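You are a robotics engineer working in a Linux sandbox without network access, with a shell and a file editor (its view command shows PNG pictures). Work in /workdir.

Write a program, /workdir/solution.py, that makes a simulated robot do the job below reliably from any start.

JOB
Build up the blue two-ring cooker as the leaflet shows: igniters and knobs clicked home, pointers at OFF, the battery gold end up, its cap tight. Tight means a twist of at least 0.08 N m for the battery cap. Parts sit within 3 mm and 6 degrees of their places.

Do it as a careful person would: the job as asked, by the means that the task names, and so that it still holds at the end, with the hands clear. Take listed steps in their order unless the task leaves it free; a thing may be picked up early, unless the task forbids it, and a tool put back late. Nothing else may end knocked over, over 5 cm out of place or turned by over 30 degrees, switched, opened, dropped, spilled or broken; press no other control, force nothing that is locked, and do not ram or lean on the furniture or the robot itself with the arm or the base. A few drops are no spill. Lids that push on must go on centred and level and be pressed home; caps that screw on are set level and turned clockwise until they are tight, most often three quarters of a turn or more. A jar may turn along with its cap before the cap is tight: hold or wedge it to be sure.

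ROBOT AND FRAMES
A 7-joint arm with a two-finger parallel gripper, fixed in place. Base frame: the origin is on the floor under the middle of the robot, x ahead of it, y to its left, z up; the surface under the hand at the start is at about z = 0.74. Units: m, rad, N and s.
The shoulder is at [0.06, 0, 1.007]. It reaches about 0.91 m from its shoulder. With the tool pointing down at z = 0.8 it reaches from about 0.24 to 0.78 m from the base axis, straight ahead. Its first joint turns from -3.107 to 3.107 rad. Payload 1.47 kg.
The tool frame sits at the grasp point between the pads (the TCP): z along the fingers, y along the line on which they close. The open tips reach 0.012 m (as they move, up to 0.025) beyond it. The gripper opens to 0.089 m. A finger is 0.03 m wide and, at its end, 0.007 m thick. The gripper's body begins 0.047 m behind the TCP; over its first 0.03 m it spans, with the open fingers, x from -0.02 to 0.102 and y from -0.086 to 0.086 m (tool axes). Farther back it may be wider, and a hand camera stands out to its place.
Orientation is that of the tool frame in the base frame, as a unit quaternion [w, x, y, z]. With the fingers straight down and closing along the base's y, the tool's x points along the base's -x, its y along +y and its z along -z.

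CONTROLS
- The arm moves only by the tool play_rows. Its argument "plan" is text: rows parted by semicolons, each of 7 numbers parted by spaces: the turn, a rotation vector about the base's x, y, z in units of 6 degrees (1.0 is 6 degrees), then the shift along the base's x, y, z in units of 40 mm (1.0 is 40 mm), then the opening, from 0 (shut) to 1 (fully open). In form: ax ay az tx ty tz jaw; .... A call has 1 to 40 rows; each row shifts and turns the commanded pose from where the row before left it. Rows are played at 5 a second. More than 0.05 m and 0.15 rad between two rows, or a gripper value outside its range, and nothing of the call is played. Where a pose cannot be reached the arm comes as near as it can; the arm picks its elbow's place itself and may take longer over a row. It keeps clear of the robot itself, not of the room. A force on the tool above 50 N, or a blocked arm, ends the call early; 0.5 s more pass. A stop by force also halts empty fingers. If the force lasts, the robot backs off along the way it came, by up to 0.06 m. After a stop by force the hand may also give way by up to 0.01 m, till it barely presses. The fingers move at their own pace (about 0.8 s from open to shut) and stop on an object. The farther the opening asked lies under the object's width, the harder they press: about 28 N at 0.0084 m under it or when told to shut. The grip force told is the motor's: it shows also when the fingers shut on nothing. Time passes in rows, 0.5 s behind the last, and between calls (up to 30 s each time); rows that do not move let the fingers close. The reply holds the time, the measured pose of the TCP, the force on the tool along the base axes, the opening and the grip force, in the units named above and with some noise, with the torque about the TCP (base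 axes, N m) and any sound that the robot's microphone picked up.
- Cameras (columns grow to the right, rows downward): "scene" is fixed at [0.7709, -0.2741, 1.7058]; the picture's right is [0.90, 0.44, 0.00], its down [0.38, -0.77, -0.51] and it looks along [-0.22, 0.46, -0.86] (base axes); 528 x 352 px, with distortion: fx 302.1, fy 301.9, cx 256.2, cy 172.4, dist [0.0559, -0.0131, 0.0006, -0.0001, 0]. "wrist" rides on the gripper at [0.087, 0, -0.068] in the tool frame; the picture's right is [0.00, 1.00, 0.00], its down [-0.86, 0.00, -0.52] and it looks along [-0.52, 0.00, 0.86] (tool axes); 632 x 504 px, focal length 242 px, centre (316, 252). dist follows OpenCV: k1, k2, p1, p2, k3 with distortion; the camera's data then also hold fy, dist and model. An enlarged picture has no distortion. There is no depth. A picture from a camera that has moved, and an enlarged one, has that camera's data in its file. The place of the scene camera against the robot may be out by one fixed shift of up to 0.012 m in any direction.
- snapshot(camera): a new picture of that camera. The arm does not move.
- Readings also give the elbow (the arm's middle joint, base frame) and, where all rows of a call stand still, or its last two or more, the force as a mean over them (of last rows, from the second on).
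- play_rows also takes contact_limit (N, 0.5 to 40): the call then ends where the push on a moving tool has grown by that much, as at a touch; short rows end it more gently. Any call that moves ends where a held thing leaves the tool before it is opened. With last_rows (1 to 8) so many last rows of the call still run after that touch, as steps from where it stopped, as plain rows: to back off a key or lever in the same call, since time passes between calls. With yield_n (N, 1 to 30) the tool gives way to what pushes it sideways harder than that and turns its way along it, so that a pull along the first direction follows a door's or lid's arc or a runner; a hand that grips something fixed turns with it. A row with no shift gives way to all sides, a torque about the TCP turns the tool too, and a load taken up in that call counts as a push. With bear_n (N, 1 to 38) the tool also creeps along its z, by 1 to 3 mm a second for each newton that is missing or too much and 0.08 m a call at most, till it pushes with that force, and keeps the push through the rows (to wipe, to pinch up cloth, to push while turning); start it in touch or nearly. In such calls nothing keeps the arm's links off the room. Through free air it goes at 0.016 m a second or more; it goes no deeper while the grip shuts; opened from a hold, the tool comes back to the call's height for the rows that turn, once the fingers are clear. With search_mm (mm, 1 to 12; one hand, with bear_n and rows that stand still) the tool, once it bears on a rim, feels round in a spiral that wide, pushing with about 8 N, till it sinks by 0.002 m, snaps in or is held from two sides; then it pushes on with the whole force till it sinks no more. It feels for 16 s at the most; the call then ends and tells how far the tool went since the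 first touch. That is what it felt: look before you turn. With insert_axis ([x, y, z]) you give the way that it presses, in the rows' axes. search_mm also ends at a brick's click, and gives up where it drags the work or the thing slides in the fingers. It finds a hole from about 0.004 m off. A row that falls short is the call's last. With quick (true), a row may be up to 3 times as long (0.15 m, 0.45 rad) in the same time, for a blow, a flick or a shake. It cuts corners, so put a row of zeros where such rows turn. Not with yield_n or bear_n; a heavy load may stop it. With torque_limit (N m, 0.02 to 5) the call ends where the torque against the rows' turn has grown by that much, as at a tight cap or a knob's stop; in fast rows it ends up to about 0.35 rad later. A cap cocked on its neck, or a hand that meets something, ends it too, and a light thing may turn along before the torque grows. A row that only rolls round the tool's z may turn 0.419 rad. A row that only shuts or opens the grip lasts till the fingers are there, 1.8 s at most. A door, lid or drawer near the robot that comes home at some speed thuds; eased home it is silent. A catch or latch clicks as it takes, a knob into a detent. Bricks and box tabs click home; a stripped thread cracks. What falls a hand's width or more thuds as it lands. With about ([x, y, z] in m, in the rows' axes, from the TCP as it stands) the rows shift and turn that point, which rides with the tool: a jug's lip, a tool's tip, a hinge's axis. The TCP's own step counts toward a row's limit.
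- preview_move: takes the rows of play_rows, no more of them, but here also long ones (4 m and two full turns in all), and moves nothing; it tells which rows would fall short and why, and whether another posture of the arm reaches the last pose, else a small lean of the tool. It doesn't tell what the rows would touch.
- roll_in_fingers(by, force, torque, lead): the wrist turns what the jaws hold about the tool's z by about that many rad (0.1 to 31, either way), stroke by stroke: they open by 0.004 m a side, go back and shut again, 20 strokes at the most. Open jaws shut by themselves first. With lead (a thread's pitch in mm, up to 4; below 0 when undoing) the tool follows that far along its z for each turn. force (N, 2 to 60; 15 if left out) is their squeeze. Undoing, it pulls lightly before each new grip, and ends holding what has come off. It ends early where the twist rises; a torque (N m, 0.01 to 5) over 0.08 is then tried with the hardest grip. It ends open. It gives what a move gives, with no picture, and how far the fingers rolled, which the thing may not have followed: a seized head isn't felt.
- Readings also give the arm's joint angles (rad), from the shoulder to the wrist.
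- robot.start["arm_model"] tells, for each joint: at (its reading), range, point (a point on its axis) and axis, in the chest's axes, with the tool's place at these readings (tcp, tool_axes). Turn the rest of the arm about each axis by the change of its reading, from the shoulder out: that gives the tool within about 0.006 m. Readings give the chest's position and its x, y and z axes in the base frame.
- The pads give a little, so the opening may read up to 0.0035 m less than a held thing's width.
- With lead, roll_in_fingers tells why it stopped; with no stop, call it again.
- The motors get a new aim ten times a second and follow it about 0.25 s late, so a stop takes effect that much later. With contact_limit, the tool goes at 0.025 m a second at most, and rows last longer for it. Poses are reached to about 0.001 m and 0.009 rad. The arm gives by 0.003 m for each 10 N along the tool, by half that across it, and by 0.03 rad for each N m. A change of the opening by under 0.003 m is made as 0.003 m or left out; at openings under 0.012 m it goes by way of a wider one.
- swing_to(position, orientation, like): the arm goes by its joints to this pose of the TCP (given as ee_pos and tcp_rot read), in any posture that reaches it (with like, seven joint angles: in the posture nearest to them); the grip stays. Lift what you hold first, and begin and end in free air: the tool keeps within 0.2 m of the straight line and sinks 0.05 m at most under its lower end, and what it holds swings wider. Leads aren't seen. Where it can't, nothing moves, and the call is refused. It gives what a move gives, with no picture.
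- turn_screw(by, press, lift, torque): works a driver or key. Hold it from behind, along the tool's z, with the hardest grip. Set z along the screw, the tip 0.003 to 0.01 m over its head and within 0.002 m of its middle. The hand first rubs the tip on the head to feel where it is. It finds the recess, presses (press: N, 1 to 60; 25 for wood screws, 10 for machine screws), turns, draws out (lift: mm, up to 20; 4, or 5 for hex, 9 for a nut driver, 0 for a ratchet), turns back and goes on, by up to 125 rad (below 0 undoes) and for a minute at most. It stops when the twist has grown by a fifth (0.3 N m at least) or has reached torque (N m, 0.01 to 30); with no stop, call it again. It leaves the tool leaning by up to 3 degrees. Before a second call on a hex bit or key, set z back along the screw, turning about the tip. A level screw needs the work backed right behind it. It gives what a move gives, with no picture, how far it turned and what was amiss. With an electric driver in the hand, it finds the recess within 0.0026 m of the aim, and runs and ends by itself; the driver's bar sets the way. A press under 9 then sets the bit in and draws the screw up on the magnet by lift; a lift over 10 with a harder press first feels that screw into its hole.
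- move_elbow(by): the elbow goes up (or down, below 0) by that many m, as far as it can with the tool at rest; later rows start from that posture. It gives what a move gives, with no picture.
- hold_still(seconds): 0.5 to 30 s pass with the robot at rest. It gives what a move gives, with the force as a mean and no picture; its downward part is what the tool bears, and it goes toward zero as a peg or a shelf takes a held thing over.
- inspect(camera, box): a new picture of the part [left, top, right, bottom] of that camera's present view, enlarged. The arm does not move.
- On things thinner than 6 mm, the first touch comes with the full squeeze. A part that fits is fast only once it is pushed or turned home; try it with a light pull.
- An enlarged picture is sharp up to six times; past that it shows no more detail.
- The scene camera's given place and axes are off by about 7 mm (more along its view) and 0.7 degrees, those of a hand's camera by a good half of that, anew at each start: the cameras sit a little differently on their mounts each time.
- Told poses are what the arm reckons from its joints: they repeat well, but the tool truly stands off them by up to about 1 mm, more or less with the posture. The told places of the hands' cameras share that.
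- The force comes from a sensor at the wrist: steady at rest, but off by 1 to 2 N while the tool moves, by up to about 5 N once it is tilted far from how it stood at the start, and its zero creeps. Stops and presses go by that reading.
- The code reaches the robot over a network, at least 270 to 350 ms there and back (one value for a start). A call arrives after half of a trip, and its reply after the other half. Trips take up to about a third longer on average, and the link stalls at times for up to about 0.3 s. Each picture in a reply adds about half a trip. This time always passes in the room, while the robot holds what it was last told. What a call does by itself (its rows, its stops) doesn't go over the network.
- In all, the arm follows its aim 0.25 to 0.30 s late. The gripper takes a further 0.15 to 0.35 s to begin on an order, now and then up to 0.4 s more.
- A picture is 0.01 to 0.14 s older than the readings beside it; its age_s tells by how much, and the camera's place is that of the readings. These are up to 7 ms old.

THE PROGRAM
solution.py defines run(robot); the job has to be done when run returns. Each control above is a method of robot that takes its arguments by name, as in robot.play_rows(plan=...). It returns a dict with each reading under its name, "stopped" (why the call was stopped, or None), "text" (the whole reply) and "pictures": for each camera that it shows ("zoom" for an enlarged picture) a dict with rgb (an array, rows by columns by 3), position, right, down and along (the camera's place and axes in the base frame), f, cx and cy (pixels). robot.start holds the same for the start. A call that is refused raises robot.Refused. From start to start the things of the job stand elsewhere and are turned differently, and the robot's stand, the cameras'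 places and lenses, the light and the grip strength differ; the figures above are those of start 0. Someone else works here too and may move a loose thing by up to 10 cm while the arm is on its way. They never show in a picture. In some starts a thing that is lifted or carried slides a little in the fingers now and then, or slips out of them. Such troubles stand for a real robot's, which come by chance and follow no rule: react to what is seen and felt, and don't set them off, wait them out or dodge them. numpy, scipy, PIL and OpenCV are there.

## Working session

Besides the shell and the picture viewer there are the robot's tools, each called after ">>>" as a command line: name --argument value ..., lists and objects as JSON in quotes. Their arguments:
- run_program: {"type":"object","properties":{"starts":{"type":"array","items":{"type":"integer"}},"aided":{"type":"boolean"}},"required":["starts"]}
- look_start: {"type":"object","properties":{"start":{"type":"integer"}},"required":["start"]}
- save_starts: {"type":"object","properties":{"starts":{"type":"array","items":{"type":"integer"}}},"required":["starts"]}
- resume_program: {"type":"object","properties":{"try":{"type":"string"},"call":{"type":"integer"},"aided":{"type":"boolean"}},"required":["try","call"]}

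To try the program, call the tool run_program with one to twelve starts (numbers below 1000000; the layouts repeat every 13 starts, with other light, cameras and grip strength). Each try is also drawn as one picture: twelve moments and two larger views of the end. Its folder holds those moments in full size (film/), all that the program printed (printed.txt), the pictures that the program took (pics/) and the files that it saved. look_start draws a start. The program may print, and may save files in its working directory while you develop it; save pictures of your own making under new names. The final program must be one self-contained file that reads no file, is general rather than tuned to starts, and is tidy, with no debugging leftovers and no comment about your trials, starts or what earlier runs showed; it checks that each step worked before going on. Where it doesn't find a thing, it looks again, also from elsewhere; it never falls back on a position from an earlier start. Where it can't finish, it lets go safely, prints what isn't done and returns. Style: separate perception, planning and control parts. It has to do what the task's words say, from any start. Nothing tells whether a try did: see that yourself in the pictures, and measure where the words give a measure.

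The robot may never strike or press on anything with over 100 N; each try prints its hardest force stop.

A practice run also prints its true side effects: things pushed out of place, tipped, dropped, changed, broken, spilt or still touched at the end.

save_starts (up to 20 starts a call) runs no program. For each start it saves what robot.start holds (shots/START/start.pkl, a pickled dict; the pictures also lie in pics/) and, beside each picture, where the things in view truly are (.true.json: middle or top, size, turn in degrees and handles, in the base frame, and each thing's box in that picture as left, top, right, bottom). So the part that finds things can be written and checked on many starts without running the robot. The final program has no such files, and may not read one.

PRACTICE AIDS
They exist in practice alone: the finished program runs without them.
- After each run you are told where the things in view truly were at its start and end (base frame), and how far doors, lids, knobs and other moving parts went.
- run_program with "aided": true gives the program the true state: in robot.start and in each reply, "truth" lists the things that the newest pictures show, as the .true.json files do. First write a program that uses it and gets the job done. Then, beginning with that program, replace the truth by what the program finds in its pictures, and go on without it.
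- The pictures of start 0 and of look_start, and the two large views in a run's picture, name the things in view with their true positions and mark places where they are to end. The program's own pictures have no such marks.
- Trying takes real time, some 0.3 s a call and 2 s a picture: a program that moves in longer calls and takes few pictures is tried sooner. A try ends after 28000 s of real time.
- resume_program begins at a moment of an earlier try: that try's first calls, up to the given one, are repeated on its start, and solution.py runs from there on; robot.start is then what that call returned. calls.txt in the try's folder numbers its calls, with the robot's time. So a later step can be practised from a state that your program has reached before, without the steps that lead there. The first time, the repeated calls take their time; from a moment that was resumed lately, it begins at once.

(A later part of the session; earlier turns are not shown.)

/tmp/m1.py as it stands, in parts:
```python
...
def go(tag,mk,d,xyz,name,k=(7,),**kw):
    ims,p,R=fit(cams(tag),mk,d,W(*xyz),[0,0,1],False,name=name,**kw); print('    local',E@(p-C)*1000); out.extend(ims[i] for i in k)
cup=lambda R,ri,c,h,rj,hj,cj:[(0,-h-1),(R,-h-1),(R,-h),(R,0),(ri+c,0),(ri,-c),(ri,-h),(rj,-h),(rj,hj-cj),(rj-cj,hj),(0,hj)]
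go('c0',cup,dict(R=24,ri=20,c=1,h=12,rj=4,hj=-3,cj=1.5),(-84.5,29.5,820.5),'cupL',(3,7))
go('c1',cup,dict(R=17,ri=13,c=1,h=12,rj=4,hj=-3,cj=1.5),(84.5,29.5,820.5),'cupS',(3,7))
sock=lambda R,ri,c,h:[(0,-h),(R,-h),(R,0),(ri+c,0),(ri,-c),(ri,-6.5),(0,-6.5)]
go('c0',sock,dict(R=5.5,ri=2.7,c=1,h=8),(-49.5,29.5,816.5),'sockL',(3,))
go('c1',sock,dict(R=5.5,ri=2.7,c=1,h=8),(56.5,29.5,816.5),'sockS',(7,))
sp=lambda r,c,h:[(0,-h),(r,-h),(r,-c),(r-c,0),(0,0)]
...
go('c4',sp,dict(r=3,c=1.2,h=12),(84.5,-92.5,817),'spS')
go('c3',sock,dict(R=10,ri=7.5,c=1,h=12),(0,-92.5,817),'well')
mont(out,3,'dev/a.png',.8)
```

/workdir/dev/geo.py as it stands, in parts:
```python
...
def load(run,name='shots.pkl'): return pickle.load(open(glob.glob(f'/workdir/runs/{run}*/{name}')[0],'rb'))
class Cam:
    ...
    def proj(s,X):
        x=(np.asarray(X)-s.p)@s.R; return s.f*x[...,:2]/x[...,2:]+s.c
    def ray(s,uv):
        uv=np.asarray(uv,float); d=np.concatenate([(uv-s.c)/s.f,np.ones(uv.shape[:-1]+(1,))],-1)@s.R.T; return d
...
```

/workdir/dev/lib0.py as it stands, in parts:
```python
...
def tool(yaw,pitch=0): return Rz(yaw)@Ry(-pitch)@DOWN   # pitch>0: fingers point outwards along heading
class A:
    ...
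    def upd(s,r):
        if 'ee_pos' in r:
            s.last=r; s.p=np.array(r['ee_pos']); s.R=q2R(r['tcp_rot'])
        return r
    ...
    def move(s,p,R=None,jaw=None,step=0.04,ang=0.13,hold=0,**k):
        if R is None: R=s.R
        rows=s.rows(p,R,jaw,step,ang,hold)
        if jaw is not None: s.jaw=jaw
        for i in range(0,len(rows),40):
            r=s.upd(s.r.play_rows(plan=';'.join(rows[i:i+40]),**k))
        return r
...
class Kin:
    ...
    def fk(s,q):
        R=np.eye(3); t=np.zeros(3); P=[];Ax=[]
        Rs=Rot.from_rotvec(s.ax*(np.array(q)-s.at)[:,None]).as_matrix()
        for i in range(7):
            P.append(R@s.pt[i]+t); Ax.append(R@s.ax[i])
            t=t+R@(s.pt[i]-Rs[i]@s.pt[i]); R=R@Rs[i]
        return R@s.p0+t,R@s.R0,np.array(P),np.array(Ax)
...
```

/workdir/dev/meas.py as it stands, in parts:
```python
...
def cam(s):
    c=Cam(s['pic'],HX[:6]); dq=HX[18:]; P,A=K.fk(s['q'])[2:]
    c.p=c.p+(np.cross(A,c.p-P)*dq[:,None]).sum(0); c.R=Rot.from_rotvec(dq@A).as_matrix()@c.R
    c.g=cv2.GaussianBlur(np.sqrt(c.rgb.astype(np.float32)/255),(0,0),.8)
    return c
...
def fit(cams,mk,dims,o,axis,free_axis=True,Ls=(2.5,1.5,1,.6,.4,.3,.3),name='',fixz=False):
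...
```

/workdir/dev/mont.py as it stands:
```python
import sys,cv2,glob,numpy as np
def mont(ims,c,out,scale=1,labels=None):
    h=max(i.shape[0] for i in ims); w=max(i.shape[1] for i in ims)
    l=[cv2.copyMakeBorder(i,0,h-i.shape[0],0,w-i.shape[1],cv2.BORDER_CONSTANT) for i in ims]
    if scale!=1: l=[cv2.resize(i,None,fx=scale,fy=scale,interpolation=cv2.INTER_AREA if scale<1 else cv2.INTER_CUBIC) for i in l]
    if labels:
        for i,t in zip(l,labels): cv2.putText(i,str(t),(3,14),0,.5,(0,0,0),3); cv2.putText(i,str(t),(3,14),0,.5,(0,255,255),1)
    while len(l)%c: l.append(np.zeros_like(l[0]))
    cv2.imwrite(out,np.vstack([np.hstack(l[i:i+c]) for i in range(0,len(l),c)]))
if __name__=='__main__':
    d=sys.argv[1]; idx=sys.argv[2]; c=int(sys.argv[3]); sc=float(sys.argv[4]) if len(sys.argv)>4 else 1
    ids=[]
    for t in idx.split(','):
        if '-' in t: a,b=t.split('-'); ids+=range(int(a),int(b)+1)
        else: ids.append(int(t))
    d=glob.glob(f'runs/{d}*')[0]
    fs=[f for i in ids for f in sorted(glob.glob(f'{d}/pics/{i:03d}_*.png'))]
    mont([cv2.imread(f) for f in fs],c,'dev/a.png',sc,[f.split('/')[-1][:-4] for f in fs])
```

View /workdir/dev/a.png

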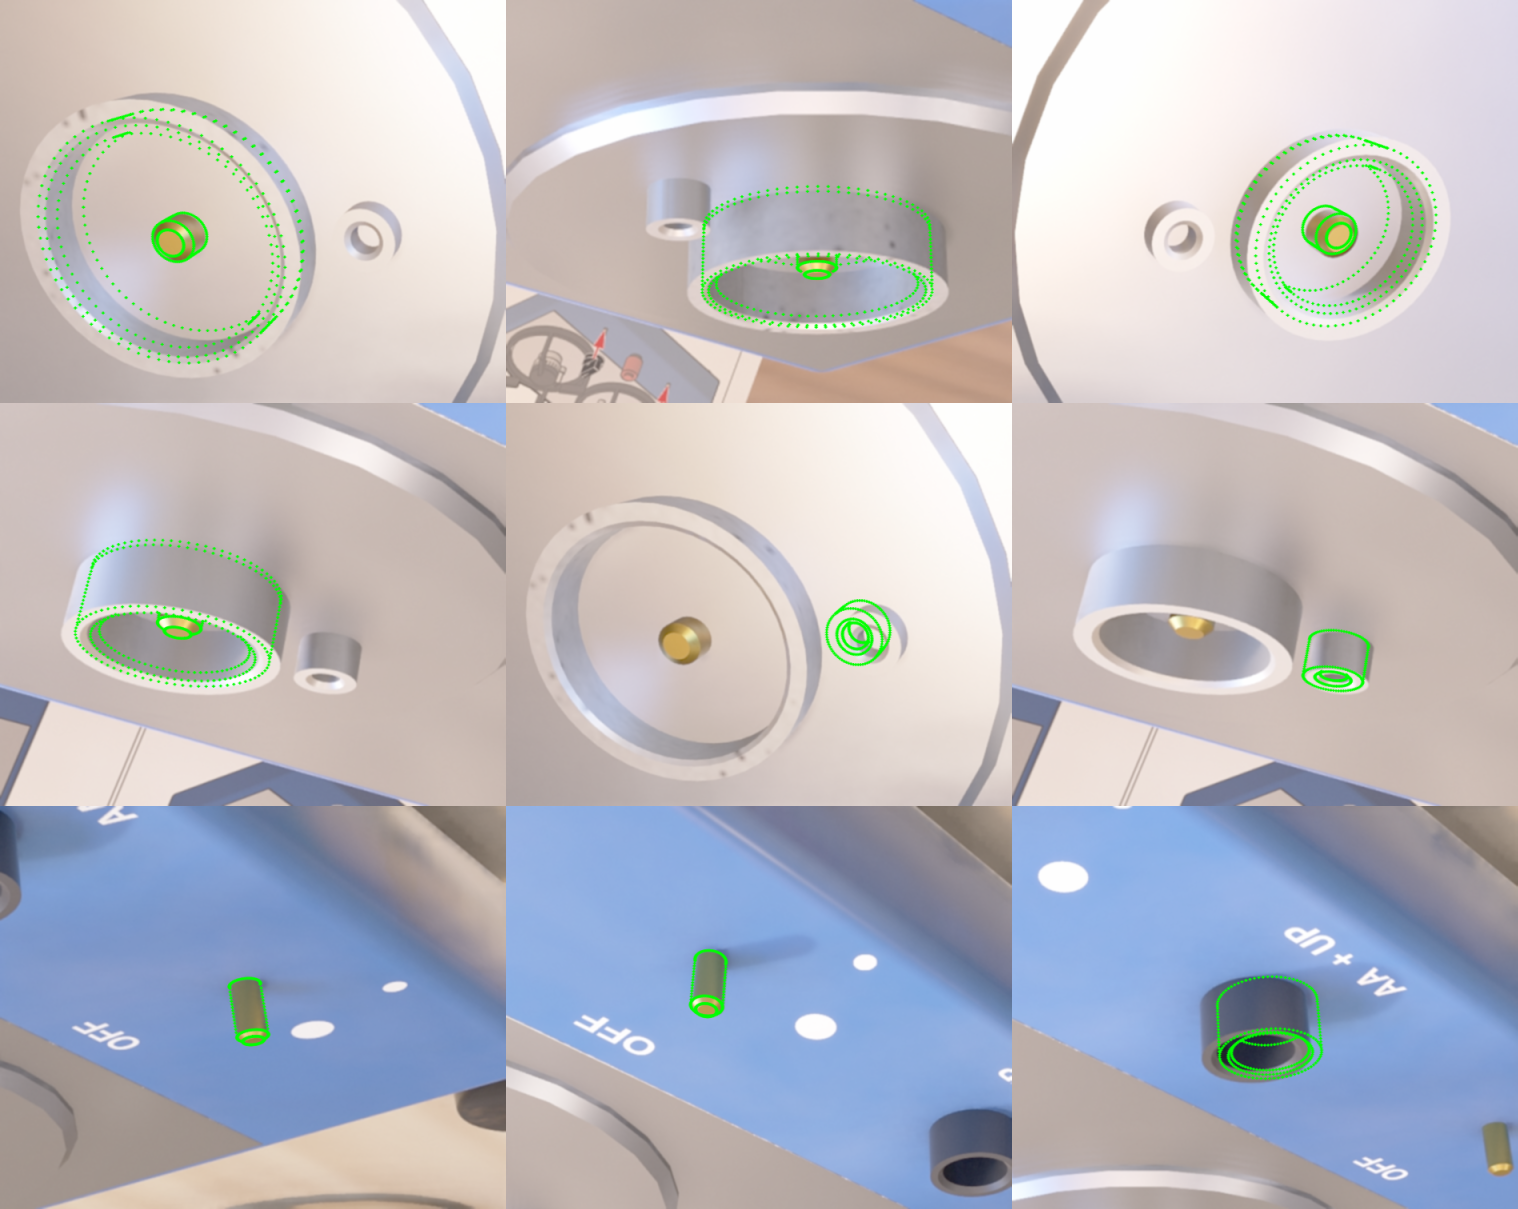

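```bash
cd /workdir; python3 - <<'EOF'
s=open('/tmp/m1.py').read()
s=s.replace('R=24,ri=20,c=1,h=12','R=26,ri=22,c=1,h=12.5').replace('R=17,ri=13,c=1,h=12','R=19,ri=15,c=1,h=12.5').replace('(-84.5,29.5,820.5)','(-83.7,28.7,821)').replace('(84.5,29.5,820.5)','(85.3,28.7,821)')
s=s.replace('(-49.5,29.5,816.5)','(-46.7,28.7,816.5)').replace('(56.5,29.5,816.5)','(55.3,28.7,816.5)').replace('R=5.5','R=6').replace('R=10,ri=7.5,c=1,h=12),(0,-92.5,817)','R=11,ri=7.5,c=1.2,h=12),(0.8,-93.2,816.5)')
s=s.replace("mont(out","""disc=lambda R,c,h:[(0,-h),(R,-h),(R-c,0),(0,0)]
go('c0',disc,dict(R=64,c=3,h=3.5),(-83.7,28.7,808.5),'disc',(7,8))
mont(out""").replace(",3,'dev/a.png',.8",",4,'dev/a.png',.6")
open('/tmp/m1.py','w').write(s)
EOF
python3 /tmp/m1.py
```

```text
cupL pos [480.9367 359.2911 821.5403] axis [0. 0. 1.] {'R': 26.14, 'ri': 22.04, 'c': 1.02, 'h': 12.0, 'rj': 4.0, 'hj': -4.06, 'cj': 1.46} med 0.086
    local [-83.6896  28.4454 821.5403]
cupS pos [600.4189 239.8026 821.7765] axis [0. 0. 1.] {'R': 19.11, 'ri': 15.0, 'c': 1.01, 'h': 11.87, 'rj': 3.98, 'hj': -4.04, 'cj': 1.43} med 0.086
    local [ 85.289   28.441  821.7765]
sockL pos [507.607  332.6179 817.5653] axis [0. 0. 1.] {'R': 6.07, 'ri': 2.72, 'c': 1.03, 'h': 7.92} med 0.084
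    local [-45.9699  28.4435 817.5653]
sockS pos [578.7082 261.497  817.7494] axis [0. 0. 1.] {'R': 6.05, 'ri': 2.69, 'c': 1.04, 'h': 8.02} med 0.088
    local [ 54.5968  28.4296 817.7494]
spL pos [394.8411 273.2269 816.3542] axis [0. 0. 1.] {'r': 2.98, 'c': 0.97, 'h': 12.0} med 0.088
    local [-83.7118 -93.2904 816.3542]
spS pos [514.4113 153.7115 816.4909] axis [0. 0. 1.] {'r': 2.99, 'c': 1.0, 'h': 11.97} med 0.085
    local [ 85.348  -93.2517 816.4909]
well pos [455.359  214.2109 816.9112] axis [0. 0. 1.] {'R': 11.0, 'ri': 7.27, 'c': 1.3, 'h': 11.92} med 0.104
    local [  0.8118 -92.2285 816.9112]
disc pos [481.8388 358.673  809.9281] axis [0. 0. 1.] {'R': 64.76, 'c': 2.91, 'h': 3.33} med 0.091
    local [-82.6146  28.6463 809.9281]
```

View /workdir/dev/a.png

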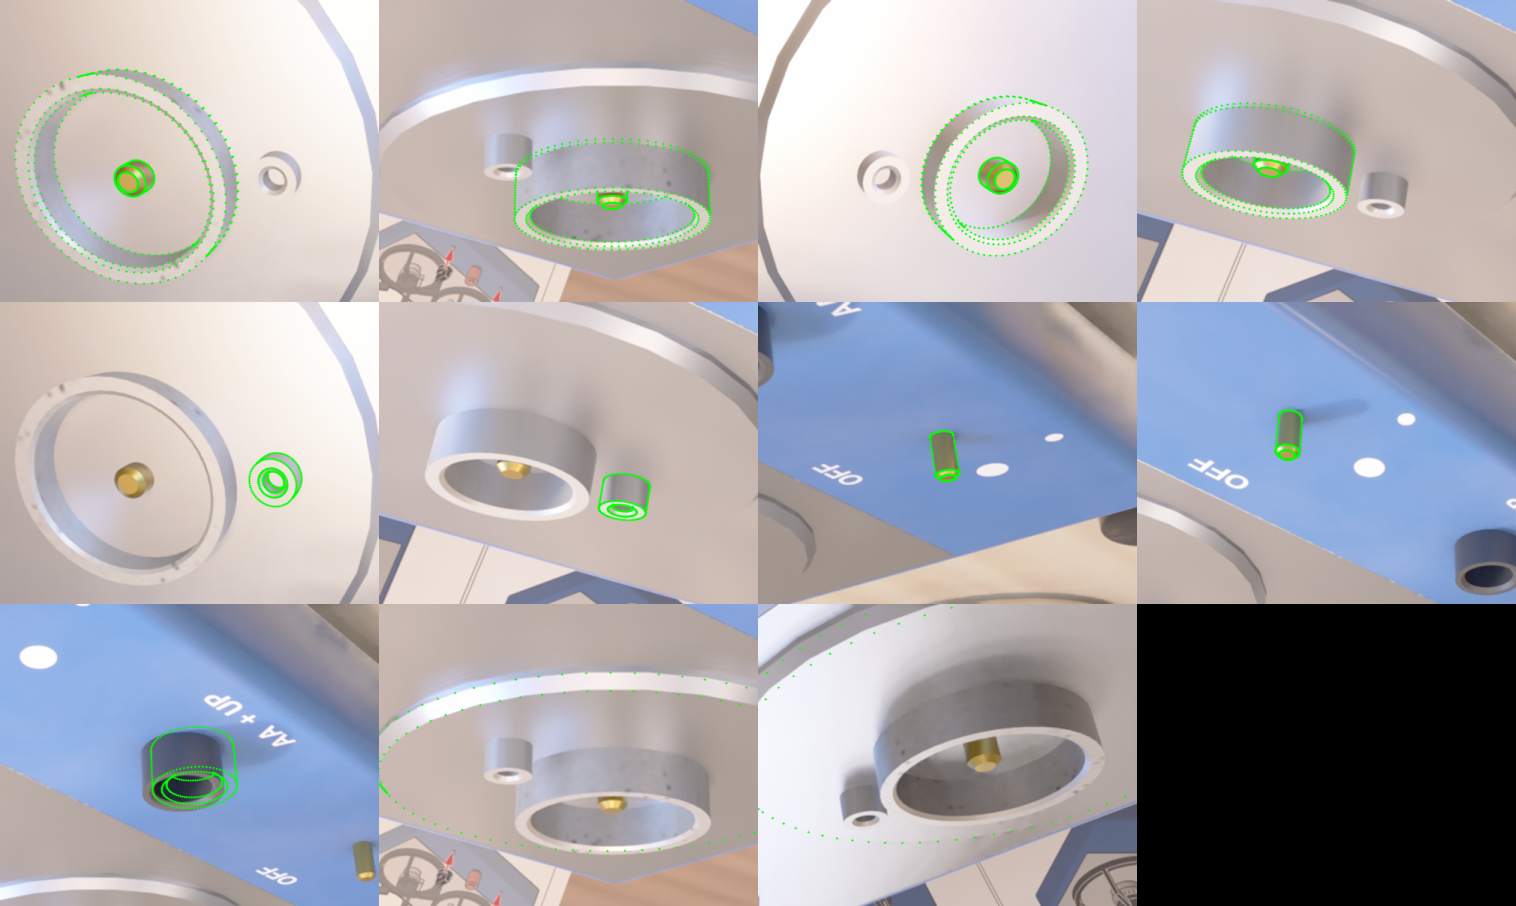

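```bash
cd /workdir; cat > /tmp/m2.py <<'EOF'
import sys; sys.path.insert(0,"/workdir/dev")
from meas import *
S=load('004')['shots']
C=np.array([0.52,0.28,0]); E=np.array([[.70711,-.70711,0],[.70711,.70711,0],[0,0,1]])
def W(x,y,z): return np.array([x,y,z])/1000@E+C
out=[]
sock=lambda R,ri,c,h:[(0,-h),(R,-h),(R,0),(ri+c,0),(ri,-c),(ri,-11),(0,-11)]
ims,p,R=fit([cam(s) for s in S if s['tag']=='c3'],sock,dict(R=11,ri=7.5,c=1.2,h=12),W(.8,-88.5,816.5),[0,0,1],False,name='well'); print(E@(p-C)*1000); out.append(ims[7])
# rectified top view
c=cam(S[0]); xx,yy=np.meshgrid(np.arange(-200,200,.4),np.arange(150,-150,-.4))
uv=c.proj(np.stack([xx+.8,yy,0*xx+804.6],-1)/1000@E+C).astype(np.float32); im=cv2.remap(c.rgb[...,::-1].copy(),uv[...,0],uv[...,1],cv2.INTER_CUBIC)
for v in range(-200,200,20): cv2.line(im,(int((v+200)/.4),740),(int((v+200)/.4),750),(0,0,255)); cv2.putText(im,str(v),(int((v+200)/.4),738),0,.35,(0,0,255))
for v in range(-140,150,20): cv2.line(im,(0,int((150-v)/.4)),(10,int((150-v)/.4)),(0,0,255)); cv2.putText(im,str(v),(10,int((150-v)/.4)),0,.35,(0,0,255))
cv2.imwrite('dev/b.png',im)
b=(im[...,0].astype(int)-im[...,2])>50
for y in (-80,0,80):
    i=np.flatnonzero(np.diff(b[int((150-y)/.4)].astype(int))); print('y',y,(i+.5)*.4-200)
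for x in (-150,40,150):
    i=np.flatnonzero(np.diff(b[:,int((x+200)/.4)].astype(int))); print('x',x,150-(i+.5)*.4)
S=load('005')['shots']
def go(tag,mk,d,o,ax=[0,0,1],k=(2,),free=False,drop=(),**kw):
    ims,p,R=fit([cam(s) for i,s in enumerate(S) if s['tag']==tag and i not in drop],mk,d,np.array(o)/1000,ax,free,name=tag,**kw); out.extend(ims[i] for i in k)
def ax(yaw,tilt): return [np.sin(np.radians(tilt))*np.cos(np.radians(yaw)),np.sin(np.radians(tilt))*np.sin(np.radians(yaw)),np.cos(np.radians(tilt))]
tube=lambda R,ri,c,h:[(ri+c,-h),(R,-h),(R,0),(ri+c,0),(ri,-c),(ri,c-h)]
go('tube',tube,dict(R=8,ri=4.3,c=1,h=22),(419.5,469,774),drop=(4,))
ign=lambda R,rs,ls,lb,c,rw,lw:[(0,-ls),(rs-.6,-ls),(rs,.6-ls),(rs,0),(R,0),(R,lb-c),(R-c,lb),(rw,lb),(rw,lb+lw),(0,lb+lw)]
for yaw in (-35,145):
    a=np.array(ax(yaw,90)); go('ign2',ign,dict(R=4.5,rs=2.5,ls=6.5,lb=16,c=1,rw=1.2,lw=3.5),np.array([518.5,1,744.5])-a*6.5,a,(0,),True)
crown=lambda R,h,ri,c,d,rb,rs,hs:[(rb,-h-hs),(rs,-h-hs),(rs,-h),(R,-h),(R,0),(ri+c,0),(ri,-c),(ri,-d),(rb,-d)]
go('crownL',crown,dict(R=29,h=12,ri=23,c=1,d=6,rb=9,rs=21.5,hs=6),(146.5,447,770),k=(1,2))
cap=lambda R,h,rs,hs,c:[(0,-h-hs),(rs,-h-hs),(rs,-h),(R,-h),(R,-c),(R-c,0),(0,1.5)]
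go('capL',cap,dict(R=29,h=7,rs=22.5,hs=5,c=1),(257.5,426,764))
go('capS',cap,dict(R=22,h=7,rs=15.5,hs=5,c=1),(610.5,31,764),drop=(38,),k=(1,))
bat=lambda R,h,g,rn,hn:[(0,-h),(R,-h),(R,-g),(R,-.5),(R-.5,0),(rn,0),(rn,hn),(0,hn)]
go('bat',bat,dict(R=7,h=49,g=14,rn=2.5,hn=1),(342.5,240,801))
bc=lambda R,h,ri,c,rb,hb:[(0,-4),(ri,-4),(ri,c-h),(ri+c,-h),(R,-h),(R,-1),(R-1,0),(rb,0),(rb,hb-.8),(rb-.8,hb),(0,hb)]
for yaw in (145,-35,55,235):
    a=np.array(ax(yaw,90)); go('bcap',bc,dict(R=15,h=24.5,ri=11.3,c=1,rb=8,hb=2.5),np.array([410.5,69,754.5])+a*11,a,(1,),True)
mont(out,4,'dev/a.png',.62)
EOF
python3 /tmp/m2.py
```

```text
well pos [458.1836 217.0537 816.4693] axis [0. 0. 1.] {'R': 10.85, 'ri': 7.74, 'c': 1.25, 'h': 12.02} med 0.064
[  0.799  -88.221  816.4693]
y -80 [-168.6   -6.2    6.6  169.8]
y 0 [-168.6 -166.2  165.8  169.8]
y 80 [-168.6 -166.2  165.8  169.8]
x -150 [ 110.6  107.4  -50.2 -120.2]
x 40 [ 111.   107.4  -50.6 -120.2]
x 150 [ 111.4  107.    48.2   30.2  -49.4 -120.2]
tube pos [420.625  468.4187 773.0336] axis [0. 0. 1.] {'R': 7.86, 'ri': 4.49, 'c': 0.7, 'h': 21.88} med 0.081
ign2 pos [513.4411   4.5081 744.6212] axis [ 0.8357 -0.5488 -0.02  ] {'R': 4.18, 'rs': 2.74, 'ls': 6.56, 'lb': 15.79, 'c': 1.11, 'rw': 1.4, 'lw': 3.62} med 0.06
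ign2 pos [523.8153  -1.9643 744.8254] axis [-0.8236  0.5668 -0.0211] {'R': 4.59, 'rs': 2.58, 'ls': 7.06, 'lb': 15.97, 'c': 1.03, 'rw': 1.2, 'lw': 3.02} med 0.066
crownL pos [146.043  447.209  770.6132] axis [0. 0. 1.] {'R': 29.2, 'h': 12.05, 'ri': 23.07, 'c': 1.03, 'd': 6.51, 'rb': 8.78, 'rs': 22.09, 'hs': 5.13} med 0.056
capL pos [257.7159 426.571  766.2741] axis [0. 0. 1.] {'R': 29.0, 'h': 7.73, 'rs': 26.13, 'hs': 2.48, 'c': 1.0} med 0.091
capS pos [610.1745  31.9034 765.926 ] axis [0. 0. 1.] {'R': 21.97, 'h': 7.63, 'rs': 15.21, 'hs': 5.08, 'c': 0.89} med 0.076
bat pos [342.6922 239.4361 801.7378] axis [0. 0. 1.] {'R': 7.11, 'h': 48.68, 'g': 13.18, 'rn': 2.65, 'hn': 1.2} med 0.054
bcap pos [401.2531  75.6347 754.5593] axis [-0.8301  0.5568  0.0292] {'R': 14.76, 'h': 24.74, 'ri': 11.27, 'c': 1.09, 'rb': 8.5, 'hb': 2.4} med 0.074
bcap pos [419.3067  62.7975 753.6209] axis [ 0.8174 -0.5747  0.0393] {'R': 15.05, 'h': 24.28, 'ri': 11.24, 'c': 0.51, 'rb': 7.89, 'hb': 2.41} med 0.073
bcap pos [417.2285  79.0113 754.7209] axis [0.5907 0.8062 0.0328] {'R': 14.7, 'h': 24.91, 'ri': 11.02, 'c': 0.9, 'rb': 8.44, 'hb': 2.4} med 0.075
bcap pos [404.1843  61.0029 754.4612] axis [-0.5772 -0.8166 -0.0046] {'R': 14.64, 'h': 24.28, 'ri': 11.15, 'c': 1.28, 'rb': 8.05, 'hb': 2.93} med 0.071
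```

View /workdir/dev/a.png

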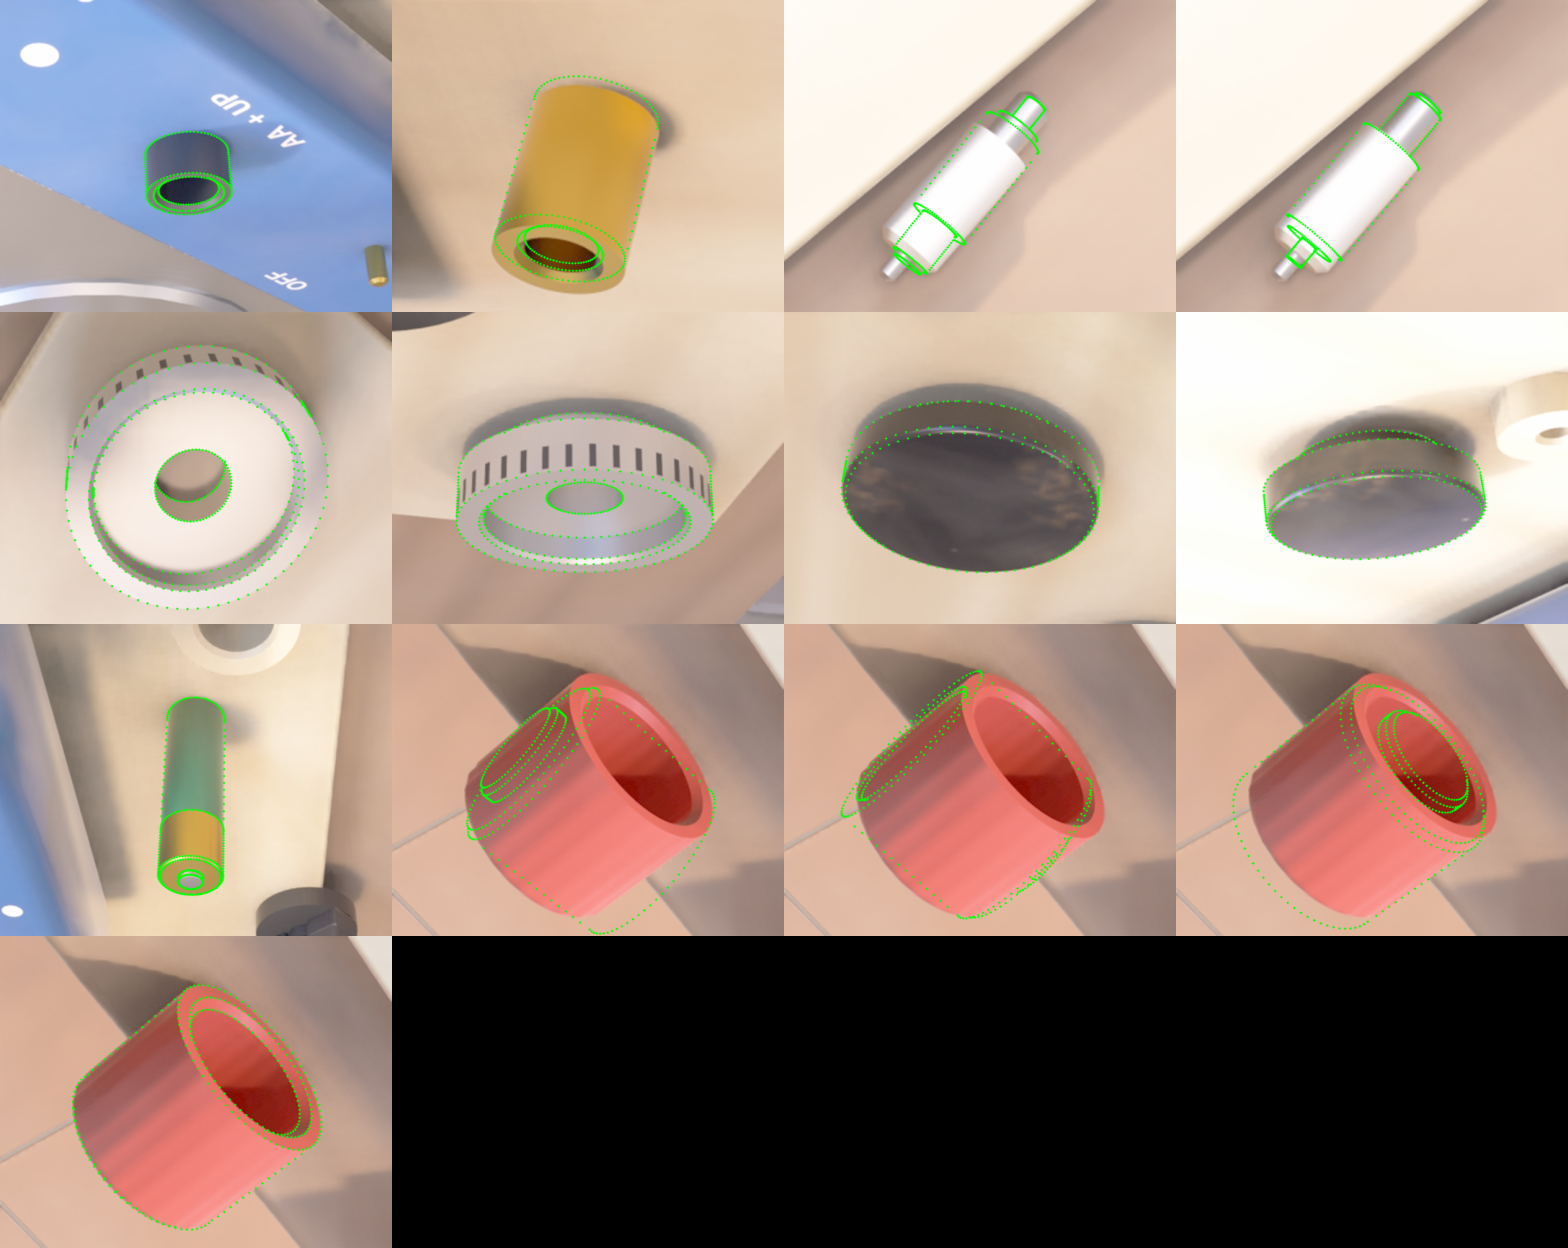

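```bash
cd /workdir; cat > dev/e5.py <<'EOF'
def run(robot):
    a=A(robot)
    def P(tag,r=None):
        r=r or a.last; extra=[l for l in r['text'].split('\n') if not l.split(':')[0] in ('clock','ee_pos','tcp_rot','ft_force','ft_torque','finger_gap','grasp_force','joint angles','elbow','chest position','chest axes',"joints allow a turn about the tool's z of")]
        print(tag,r['clock'],a.p*1000,r['ft_force'],r['finger_gap'],r['stopped'],extra)
    def rows(d,n=1,jaw=None,hold=0,**k):
        j=a.jaw if jaw is None else jaw; a.jaw=j
        return a.upd(robot.play_rows(plan=';'.join(['0 0 0 %f %f %f %f'%(*(np.array(d)/40),j)]*n+['0 0 0 0 0 0 %f'%j]*hold),**k))
    T=np.array([0.72,0.02,0.80])
    go(a,T,tool(np.pi)); P('go'); print(Rot.from_matrix(a.R@tool(np.pi).T).as_rotvec())
    for i in range(2): rows([0,0,0]); P('zero')
    for i in range(4): rows([.3,0,0]); P('x+.3')
    for i in range(3): rows([-.3,0,0]); P('x-.3')
    for j in (1,.7,.4,.15,0):
        a.move([.72,.02,.785],jaw=j,hold=5); P('at')
        rows([0,0,-1],28,contact_limit=2); P('touch')
        a.upd(robot.hold_still(seconds=.5)); P('still')
    rows([0,0,-1],3); P('push3')
    rows([0,0,0],2); P('zero')
    rows([0,0,0],2); P('zero')
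    rows([0,0,1],1); P('up1')
    rows([0,0,0],5,bear_n=15); P('bear15')
    rows([0,0,0],2); P('zero')
    rows([0,0,10],2); P('up20')
    rows([0,0,-5],6,contact_limit=2); P('fast touch')
    rows([0,0,10],2); P('up20')
    r=robot.preview_move(plan='0 0 0 0 0 3 0;0 0 0 -12 0 0 0;0 0 0 -2 0 -3 0;0 0 20 0 0 0 0'); print(r)
    r=robot.preview_move(plan='0 0 0 0 0 3 0'); print(r)
    r=robot.preview_move(plan='0 0 0 0 0 3 0;0 0 35 0 0 0 0'); print(r)
EOF
cat dev/lib0.py dev/e5.py > solution.py
```

```text
(no output)
```

>>> run_program --starts '[1]' --aided true

```text
start 1: the program ran to its end; ended at 68 s after 38 calls; force stops 0; side effects: none; picture: runs/007_start1/film.png
truly, at the start (base frame, m): mixing tube middle [0.419, 0.469, 0.763], turned 104.0 degrees; large burner crown middle [0.146, 0.447, 0.761], turned -64.0 degrees; large burner cap middle [0.257, 0.426, 0.759], turned -45.0 degrees; round pan support middle [0.273, 0.625, 0.778], turned -108.0 degrees; mixing tube middle [0.701, -0.105, 0.763], turned 59.0 degrees; small burner crown middle [0.663, -0.149, 0.755], turned 36.0 degrees; small burner cap middle [0.61, 0.031, 0.759], turned -9.0 degrees; round pan support middle [0.837, 0.132, 0.779], turned -96.0 degrees; igniter battery middle [0.342, 0.24, 0.777], turned -2.0 degrees; spark igniter middle [0.233, 0.362, 0.756], turned 2.0 degrees; control knob middle [0.256, 0.281, 0.763], turned -3.0 degrees; spark igniter middle [0.518, 0.001, 0.744], turned -35.0 degrees; control knob middle [0.47, 0.047, 0.759], turned 147.0 degrees; battery cap middle [0.41, 0.069, 0.754], turned 145.0 degrees; two-ring cooker body middle [0.52, 0.28, 0.786], turned -45.0 degrees; birch plywood board middle [0.499, 0.258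, 0.753], turned -45.0 degrees
truly, at the end (base frame, m): large burner cap middle [0.257, 0.426, 0.759], turned -45.0 degrees; round pan support middle [0.274, 0.625, 0.778], turned -108.0 degrees; mixing tube middle [0.702, -0.105, 0.763], turned 59.0 degrees; small burner crown middle [0.663, -0.149, 0.755], turned 36.0 degrees; small burner cap middle [0.61, 0.031, 0.759], turned -9.0 degrees; round pan support middle [0.837, 0.132, 0.779], turned -96.0 degrees; igniter battery middle [0.342, 0.24, 0.777], turned -2.0 degrees; spark igniter middle [0.518, 0.001, 0.744], turned -35.0 degrees; control knob middle [0.47, 0.047, 0.759], turned 147.0 degrees; battery cap middle [0.41, 0.069, 0.754], turned 145.0 degrees; two-ring cooker body middle [0.52, 0.28, 0.786], turned -45.0 degrees; birch plywood board middle [0.499, 0.258, 0.753], turned -45.0 degrees; pepper pot middle [0.962, -0.247, 0.773], turned -45.0 degrees
 7 at its end (1 is at the shoulder); short by 0.0 m and 0.087 rad; another posture of the arm reaches the last pose)', 'truth': [{'name': 'mixing tube', 'centre': [0.419, 0.469, 0.763], 'size': [0.016, 0.016, 0.022], 'yaw': 104.0, 'tilt': 0, 'foot_top_z': [0.752, 0.774]}, {'name': 'large burner crown', 'centre': [0.146, 0.447, 0.761], 'size': [0.058, 0.058, 0.018], 'yaw': -63.0, 'tilt': 0, 'foot_top_z': [0.752, 0.77]}, {'name': 'large burner cap', 'centre': [0.257, 0.426, 0.759], 'size': [0.058, 0.058, 0.014], 'yaw': -45.0, 'tilt': 0, 'foot_top_z': [0.752, 0.766]}, {'name': 'round pan support', 'centre': [0.274, 0.625, 0.778], 'size': [0.146, 0.146, 0.055], 'yaw': -108.0, 'tilt': 9, 'foot_top_z': [0.735, 0.821]}, {'name': 'mixing tube', 'centre': [0.702, -0.105, 0.763], 'size': [0.016, 0.016, 0.022], 'yaw': 59.0, 'tilt': 0, 'foot_top_z': [0.752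, 0.774]}, {'name': 'small burner crown', 'centre': [0.663, -0.149, 0.755], 'size': [0.044, 0.044, 0.018], 'yaw': 36.0, 'tilt': 35, 'foot_top_z': [0.734, 0.776]}, {'name': 'small burner cap', 'centre': [0.61, 0.031, 0.759], 'size': [0.044, 0.044, 0.014], 'yaw': -9.0, 'tilt': 0, 'foot_top_z': [0.752, 0.766]}, {'name': 'round pan support', 'centre': [0.837, 0.132, 0.779], 'size': [0.146, 0.146, 0.055], 'yaw': -96.0, 'tilt': 0, 'foot_top_z': [0.752, 0.807]}, {'name': 'igniter battery', 'centre': [0.342, 0.24, 0.777], 'size': [0.014, 0.014, 0.05], 'yaw': -2.0, 'tilt': 0, 'foot_top_z': [0.752, 0.802]}, {'name': 'spark igniter', 'centre': [0.233, 0.362, 0.756], 'size': [0.009, 0.009, 0.026], 'yaw': 2.0, 'tilt': 90, 'foot_top_z': [0.751, 0.762]}, {'name': 'control knob', 'centre': [0.256, 0.281, 0.763], 'size': [0.034, 0.034, 0.022], 'yaw': -3.0, 'tilt': 0, 'foot_top_z': [0.752, 0.774]}, {'name': 'spark igniter', 'centre': [0.518, 0.001, 0.744], 'size': [0.009, 0.009, 0.026], 'yaw': -35.0, 'tilt': 90, 'foot_top_z': [0.74, 0.749]}, {'name': 'control knob', 'centre': [0.47, 0.047, 0.759], 'size': [0.034, 0.034, 0.022], 'yaw': 147.0, 'tilt': 36, 'foot_top_z': [0.738, 0.78]}, {'name': 'battery cap', 'centre': [0.41, 0.069, 0.754], 'size': [0.03, 0.03, 0.027], 'yaw': 145.0, 'tilt': 90, 'foot_top_z': [0.733, 0.775]}, {'name': 'two-ring cooker body', 'centre': [0.52, 0.28, 0.786], 'size': [0.344, 0.248, 0.069], 'yaw': -45.0, 'tilt': 0, 'foot_top_z': [0.752, 0.821]}, {'name': 'birch plywood board', 'centre': [0.499, 0.258, 0.753], 'size': [0.86, 0.32, 0.026], 'yaw': -45.0, 'tilt': 0, 'foot_top_z': [0.74, 0.766]}], 'pictures': {}}
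```

```bash
cd /workdir; sed "s/'truth'.*//" runs/007_start1/printed.txt | cut -c1-700
```

```text
go 6.3 [719.2  20.9 800.2] [0.1, 0.1, 0.0] 0.0888 None []
[0.    0.    0.002]
zero 7.5 [719.7  20.7 800.9] [0.1, 0.1, 0.0] 0.0888 None ['mean force: [0.07, 0.1, -0.04]']
zero 8.7 [719.7  20.7 800.9] [0.0, 0.2, 0.0] 0.0888 None ['mean force: [0.07, 0.12, -0.05]']
x+.3 9.8 [719.7  20.7 800.9] [0.0, 0.1, 0.0] 0.0888 None []
x+.3 10.9 [720.4  20.9 800.6] [0.2, 0.0, -0.2] 0.0888 None []
x+.3 12.2 [720.4  20.9 800.7] [0.1, 0.1, -0.1] 0.0888 None []
x+.3 13.3 [720.4  20.9 800.7] [0.0, 0.1, -0.1] 0.0888 None []
x-.3 14.4 [720.4  20.9 800.7] [0.0, 0.0, -0.1] 0.0888 None []
x-.3 15.6 [720.4  20.9 800.7] [0.1, 0.0, 0.0] 0.0888 None []
x-.3 16.7 [719.3  20.8 800.8] [0.0, -0.1, -0.1] 0.0888 None []
at 18.8 [720.5  19.9 784.6] [0.0, 0.0, 0.1] 0.0888 None ['mean force: [0.06, -0.02, -0.14]']
touch 24.4 [720.8  20.  764.2] [-0.5, 0.0, 0.5] 0.0888 stopped in row 24: the force on the tool changed by as much as was asked; the commanded pose now lies on the row's line, as far along as the tool got ["stopped in row 24: the force on the tool changed by as much as was asked; the commanded pose now lies on the row's line, as far along as the tool got"]
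still 25.8 [720.9  20.  764.3] [-0.2, 0.1, 0.2] 0.0888 None ['mean force: [-0.19, 0.08, 0.18]']
at 28.0 [719.5  20.2 784.9] [-0.1, 0.2, -0.2] 0.062 None ['mean force: [-0.18, 0.07, 0.0]']
touch 31.9 [719.4  19.6 772.8] [-0.4, 0.0, 0.5] 0.062 stopped in row 15: the force on the tool changed by as much as was asked; the commanded pose now lies on the row's line, as far along as the tool got ["stopped in row 15: the force on the tool changed by as much as was asked; the commanded pose now lies on the row's line, as far along as the tool got"]
still 33.3 [719.5  19.5 772.9] [-0.1, 0.1, 0.1] 0.062 None ['mean force: [-0.29, 0.02, 0.14]']
at 35.5 [720.3  20.5 784.6] [0.0, 0.0, -0.2] 0.036 None ['mean force: [-0.07, 0.04, -0.1]']
touch 38.4 [719.5  20.5 776.4] [0.0, -0.3, 0.4] 0.036 stopped in row 10: the force on the tool changed by as much as was asked; the commanded pose now lies on the row's line, as far along as the tool got ["stopped in row 10: the force on the tool changed by as much as was asked; the commanded pose now lies on the row's line, as far along as the tool got"]
still 39.8 [719.6  20.5 776.4] [0.0, -0.2, 0.0] 0.036 None ['mean force: [0.01, -0.16, 0.02]']
at 42.0 [720.5  19.6 785.3] [0.0, 0.0, -0.1] 0.0127 None ['mean force: [0.06, 0.1, -0.15]']
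touch 45.0 [720.8  19.8 777. ] [0.0, -0.1, 0.2] 0.0127 stopped in row 10: the force on the tool changed by as much as was asked; the commanded pose now lies on the row's line, as far along as the tool got ["stopped in row 10: the force on the tool changed by as much as was asked; the commanded pose now lies on the row's line, as far along as the tool got"]
still 46.4 [720.8  19.8 777. ] [-0.2, -0.1, -0.1] 0.0127 None ['mean force: [-0.09, -0.15, -0.03]']
at 48.6 [720.1  19.5 785.1] [-0.1, 0.0, -0.2] 0.0 None ['mean force: [-0.16, -0.08, -0.11]']
touch 51.6 [719.6  19.7 776.5] [0.0, 0.0, 0.2] 0.0 stopped in row 10: the force on the tool changed by as much as was asked; the commanded pose now lies on the row's line, as far along as the tool got ["stopped in row 10: the force on the tool changed by as much as was asked; the commanded pose now lies on the row's line, as far along as the tool got"]
still 52.9 [719.7  19.7 776.5] [-0.1, -0.2, 0.0] 0.0 None ['mean force: [-0.17, 0.0, 0.11]']
push3 54.5 [719.8  19.7 776.4] [-2.9, -0.2, 4.8] 0.0 None []
zero 55.9 [719.8  19.7 776.4] [-2.8, -0.1, 4.8] 0.0 None ['mean force: [-2.84, -0.14, 4.86]']
zero 57.3 [719.8  19.7 776.4] [-2.8, -0.2, 4.9] 0.0 None ['mean force: [-2.82, -0.09, 4.86]']
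up1 58.6 [719.8  19.7 776.4] [-2.1, 0.0, 3.5] 0.0 None []
bear15 60.7 [720.6  20.  776.2] [-9.1, -0.2, 15.0] 0.0 None ['mean force: [-7.78, -0.25, 12.9]']
zero 62.0 [720.6  20.  776.2] [-9.0, -0.3, 15.1] 0.0 None ['mean force: [-8.98, -0.25, 15.05]']
up20 63.6 [719.3  19.7 785.5] [0.1, 0.0, -0.2] 0.0 None []
fast touch 65.3 [719.5  20.  776.3] [-0.3, 0.1, 0.5] 0.0 stopped in row 4: the force on the tool changed by as much as was asked; the commanded pose now lies on the row's line, as far along as the tool got ["stopped in row 4: the force on the tool changed by as much as was asked; the commanded pose now lies on the row's line, as far along as the tool got"]
up20 66.6 [720.3  19.8 796.6] [0.0, -0.2, -0.5] 0.0 None []
{'stopped': None, 'text': 'would fall short: row 3, 4 (row 3: joint 2, 4 at its end (1 is at the shoulder); short by 0.061 m and 0.0 rad; no clear posture reaches the last pose from here; it does with the tool turned by [0.14, 0.506, 0.0] rad about the base axes)', 'would fall short': 'row 3, 4 (row 3: joint 2, 4 at its end (1 is at the shoulder); short by 0.061 m and 0.0 rad; no clear posture reaches the last pose from here; it does with the tool turned by [0.14, 0.506, 0.0] rad about the base axes)', 
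{'stopped': None, 'text': 'every row is in reach', 'every row is in reach': '', 
{'stopped': None, 'text': 'would fall short: row 2 (row 2: joint 7 at its end (1 is at the shoulder); short by 0.0 m and 0.087 rad; another posture of the arm reaches the last pose)', 'would fall short': 'row 2 (row 2: joint 7 at its end (1 is at the shoulder); short by 0.0 m and 0.087 rad; another posture of the arm reaches the last pose)', 
```

```bash
cd /workdir; cat > /tmp/t.py <<'EOF'
import sys; sys.path.insert(0,"/workdir/dev")
from geo import *
from lib0 import Kin
K=Kin(pickle.load(open('/workdir/shots/1/start.pkl','rb')))
S=load('004')['shots'][::6]+load('005')['shots'][:52:4]
for s in S:
    c=Cam(s['pic']); p,R=K.fk(s['q'])[:2]
    print(s['R'].T@(c.p-s['p'])*1000,Rot.from_matrix(s['R'].T@c.R).as_rotvec(),(p-s['p'])*1000)
EOF
python3 /tmp/t.py
cat > /tmp/m3.py <<'EOF'
import sys; sys.path.insert(0,"/workdir/dev")
from meas import *
S=load('005')['shots']; out=[]
def go(tag,mk,d,o,ax=[0,0,1],k=(2,),free=False,drop=(),**kw):
    ims,p,R=fit([cam(s) for i,s in enumerate(S) if s['tag']==tag and i not in drop],mk,d,np.array(o)/1000,ax,free,name=tag,**kw); out.extend(ims[i] for i in k)
def ax(yaw,tilt): return [np.sin(np.radians(tilt))*np.cos(np.radians(yaw)),np.sin(np.radians(tilt))*np.sin(np.radians(yaw)),np.cos(np.radians(tilt))]
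tube=lambda R,ri,c,h:[(ri+c,-h),(R,-h),(R,0),(ri+c,0),(ri,-c),(ri,c-h)]
go('tube',tube,dict(R=8,ri=4.3,c=1,h=22),(419.2,469.7,774.5),drop=(4,))
ign=lambda R,rs,ls,lb,c,rw,lw,cs:[(0,-ls),(rs-cs,-ls),(rs,cs-ls),(rs,0),(R,0),(R,lb-c),(R-c,lb),(rw,lb),(rw,lb+lw),(0,lb+lw)]
a=np.array(ax(145,90)); go('ign2',ign,dict(R=4.5,rs=2.5,ls=7,lb=17,c=1,rw=1,lw=3.5,cs=.7),np.array([523.4,-2,744.7]),a,(0,2),True,Ls=(2,1.5,1,1,1,.6,.4,.3,.3))
def tri(obs):
    A=np.zeros((3,3)); b=np.zeros(3)
    for i,u,v in obs:
        c=cam(S[i]); d=c.ray([u,v]); d/=np.linalg.norm(d); P=np.eye(3)-np.outer(d,d); A+=P; b+=P@c.p
    return np.linalg.solve(A,b)*1000
kn=lambda R,h:[(0,-h),(R,-h),(R,0),(0,0)]
go('knob',kn,dict(R=17,h=6),(256.3,281.3,758.3),k=(0,2))
ring=lambda R,ri,h:[(ri,-h),(R,-h),(R,0),(ri,0),(ri,-h)]
go('supS',ring,dict(R=73,ri=66,h=10),(837.5,132,762.3),k=(2,),Ls=(4,3,2,1.5,1,1,.6,.6))
# rectified cuts: knob top, support top
def rect(i,o,ex,ey,n,res):
    c=cam(S[i]); xx,yy=np.meshgrid((np.arange(632)-316)*res,(252-np.arange(504))*res)
    uv=c.proj((np.array(o)+xx[...,None]*ex+yy[...,None]*ey)/1000).astype(np.float32); im=cv2.remap((c.g[...,::-1]*255).astype(np.uint8),uv[...,0],uv[...,1],cv2.INTER_CUBIC)
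    for v in range(-100,101,n):
        u=int(316+v/res); cv2.line(im,(u,0),(u,504),(0,200,0) if v else (0,0,255)); cv2.putText(im,str(v),(u,500),0,.45,(0,0,255)); u=int(252-v/res); cv2.line(im,(0,u),(632,u),(0,200,0) if v else (0,0,255)); cv2.putText(im,str(v),(0,u),0,.45,(0,0,255))
    return im
ex=np.array(ax(-3,90)); ey=np.array(ax(87,90)); ez=np.array([0,0,1.])
out.append(rect(20,(256.3,281.3,774.3),ex,ey,5,.08))
ex=np.array(ax(-96+45,90)); ey=np.array(ax(-96+135,90))
out.append(rect(50,(837.5,132,807.3),ex,ey,20,.33))
out.append(rect(52,(837.5,132,779.8),ey,ez,10,.27))
mont(out,3,'dev/a.png',.85)
EOF
python3 /tmp/m3.py
```

```text
[ 87.1769   0.7746 -67.8242] [-0.426  -0.4249  1.5292] [ 0.0098  0.6267 -0.1582]
[ 87.3127  -0.5316 -68.3985] [-0.4236 -0.4261  1.5283] [-0.2251  0.1466  0.0166]
[ 85.6776   0.782  -68.6006] [-0.4268 -0.4251  1.5284] [ 0.4096  0.2972 -0.1549]
[ 87.0686   0.2615 -68.1044] [-0.4256 -0.4244  1.5276] [ 0.0179 -0.3421 -0.4407]
[ 86.0099  -0.1153 -68.5838] [-0.4255 -0.4266  1.5272] [-0.0265 -0.6271 -0.6785]
[ 86.1476   0.6949 -68.2488] [-0.4265 -0.425   1.5281] [ 0.336  -0.2794 -0.3493]
[ 86.471   -0.8331 -68.5753] [-0.4239 -0.4247  1.53  ] [ 0.6122 -0.8989 -0.3706]
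[ 86.2322  -0.457  -68.1789] [-0.4243 -0.4262  1.5278] [ 0.3914 -0.5091 -0.3537]
[ 85.8168   0.2831 -68.0673] [-0.4285 -0.4242  1.5278] [ 0.1825 -0.7052 -0.7521]
[ 86.9263   0.6888 -67.99  ] [-0.4263 -0.4244  1.5281] [ 0.1333 -0.2593 -0.3344]
[ 86.6503  -0.4519 -69.0671] [-0.4233 -0.4267  1.5272] [-0.3213  0.6375  0.3547]
[ 86.7428   0.542  -67.7139] [-0.4259 -0.4262  1.5289] [-0.1322 -0.7414 -1.3133]
[ 85.9756   0.2769 -68.5885] [-0.4262 -0.4259  1.5292] [-0.0419  0.139   0.1545]
[ 86.4211  -0.3224 -68.787 ] [-0.4249 -0.4238  1.5282] [-0.2653  0.31   -0.2799]
[ 87.1654   0.2367 -67.8281] [-0.4276 -0.4257  1.5282] [-0.1729  0.1331 -0.5496]
[ 85.906    0.2992 -68.4555] [-0.4275 -0.4257  1.5277] [-0.5605  0.0197 -0.4117]
[ 86.5734  -0.3562 -68.6476] [-0.4251 -0.4259  1.5289] [-0.2712  0.2046 -0.1707]
[ 86.5549   0.8194 -68.3496] [-0.4261 -0.4252  1.529 ] [ 0.2124  0.1162 -0.1268]
[ 86.292   -0.6006 -68.5433] [-0.4245 -0.4272  1.5283] [ 0.4336 -0.5464 -0.0386]
[ 87.7053  -0.4802 -68.1223] [-0.4247 -0.4254  1.5284] [ 0.4086 -0.1687  0.4579]
[ 86.0173  -0.6279 -68.2432] [-0.4257 -0.426   1.5287] [ 0.6815 -0.179   0.5305]
[ 85.5332   0.7239 -68.1152] [-0.4274 -0.4268  1.5283] [ 0.1458 -0.0893 -0.4189]
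tube pos [419.6138 468.9744 773.7084] axis [0. 0. 1.] {'R': 8.03, 'ri': 4.44, 'c': 0.88, 'h': 21.71} med 0.074
ign2 pos [523.7906  -1.9518 744.8169] axis [-0.8157  0.5785 -0.0021] {'R': 4.56, 'rs': 2.55, 'ls': 6.73, 'lb': 18.21, 'c': 1.04, 'rw': 1.25, 'lw': 3.38, 'cs': 0.02} med 0.036
knob pos [256.5575 281.5365 759.4199] axis [0. 0. 1.] {'R': 17.05, 'h': 7.05} med 0.046
supS pos [838.0766 131.7507 763.8801] axis [0. 0. 1.] {'R': 73.19, 'ri': 66.57, 'h': 9.72} med 0.14
```

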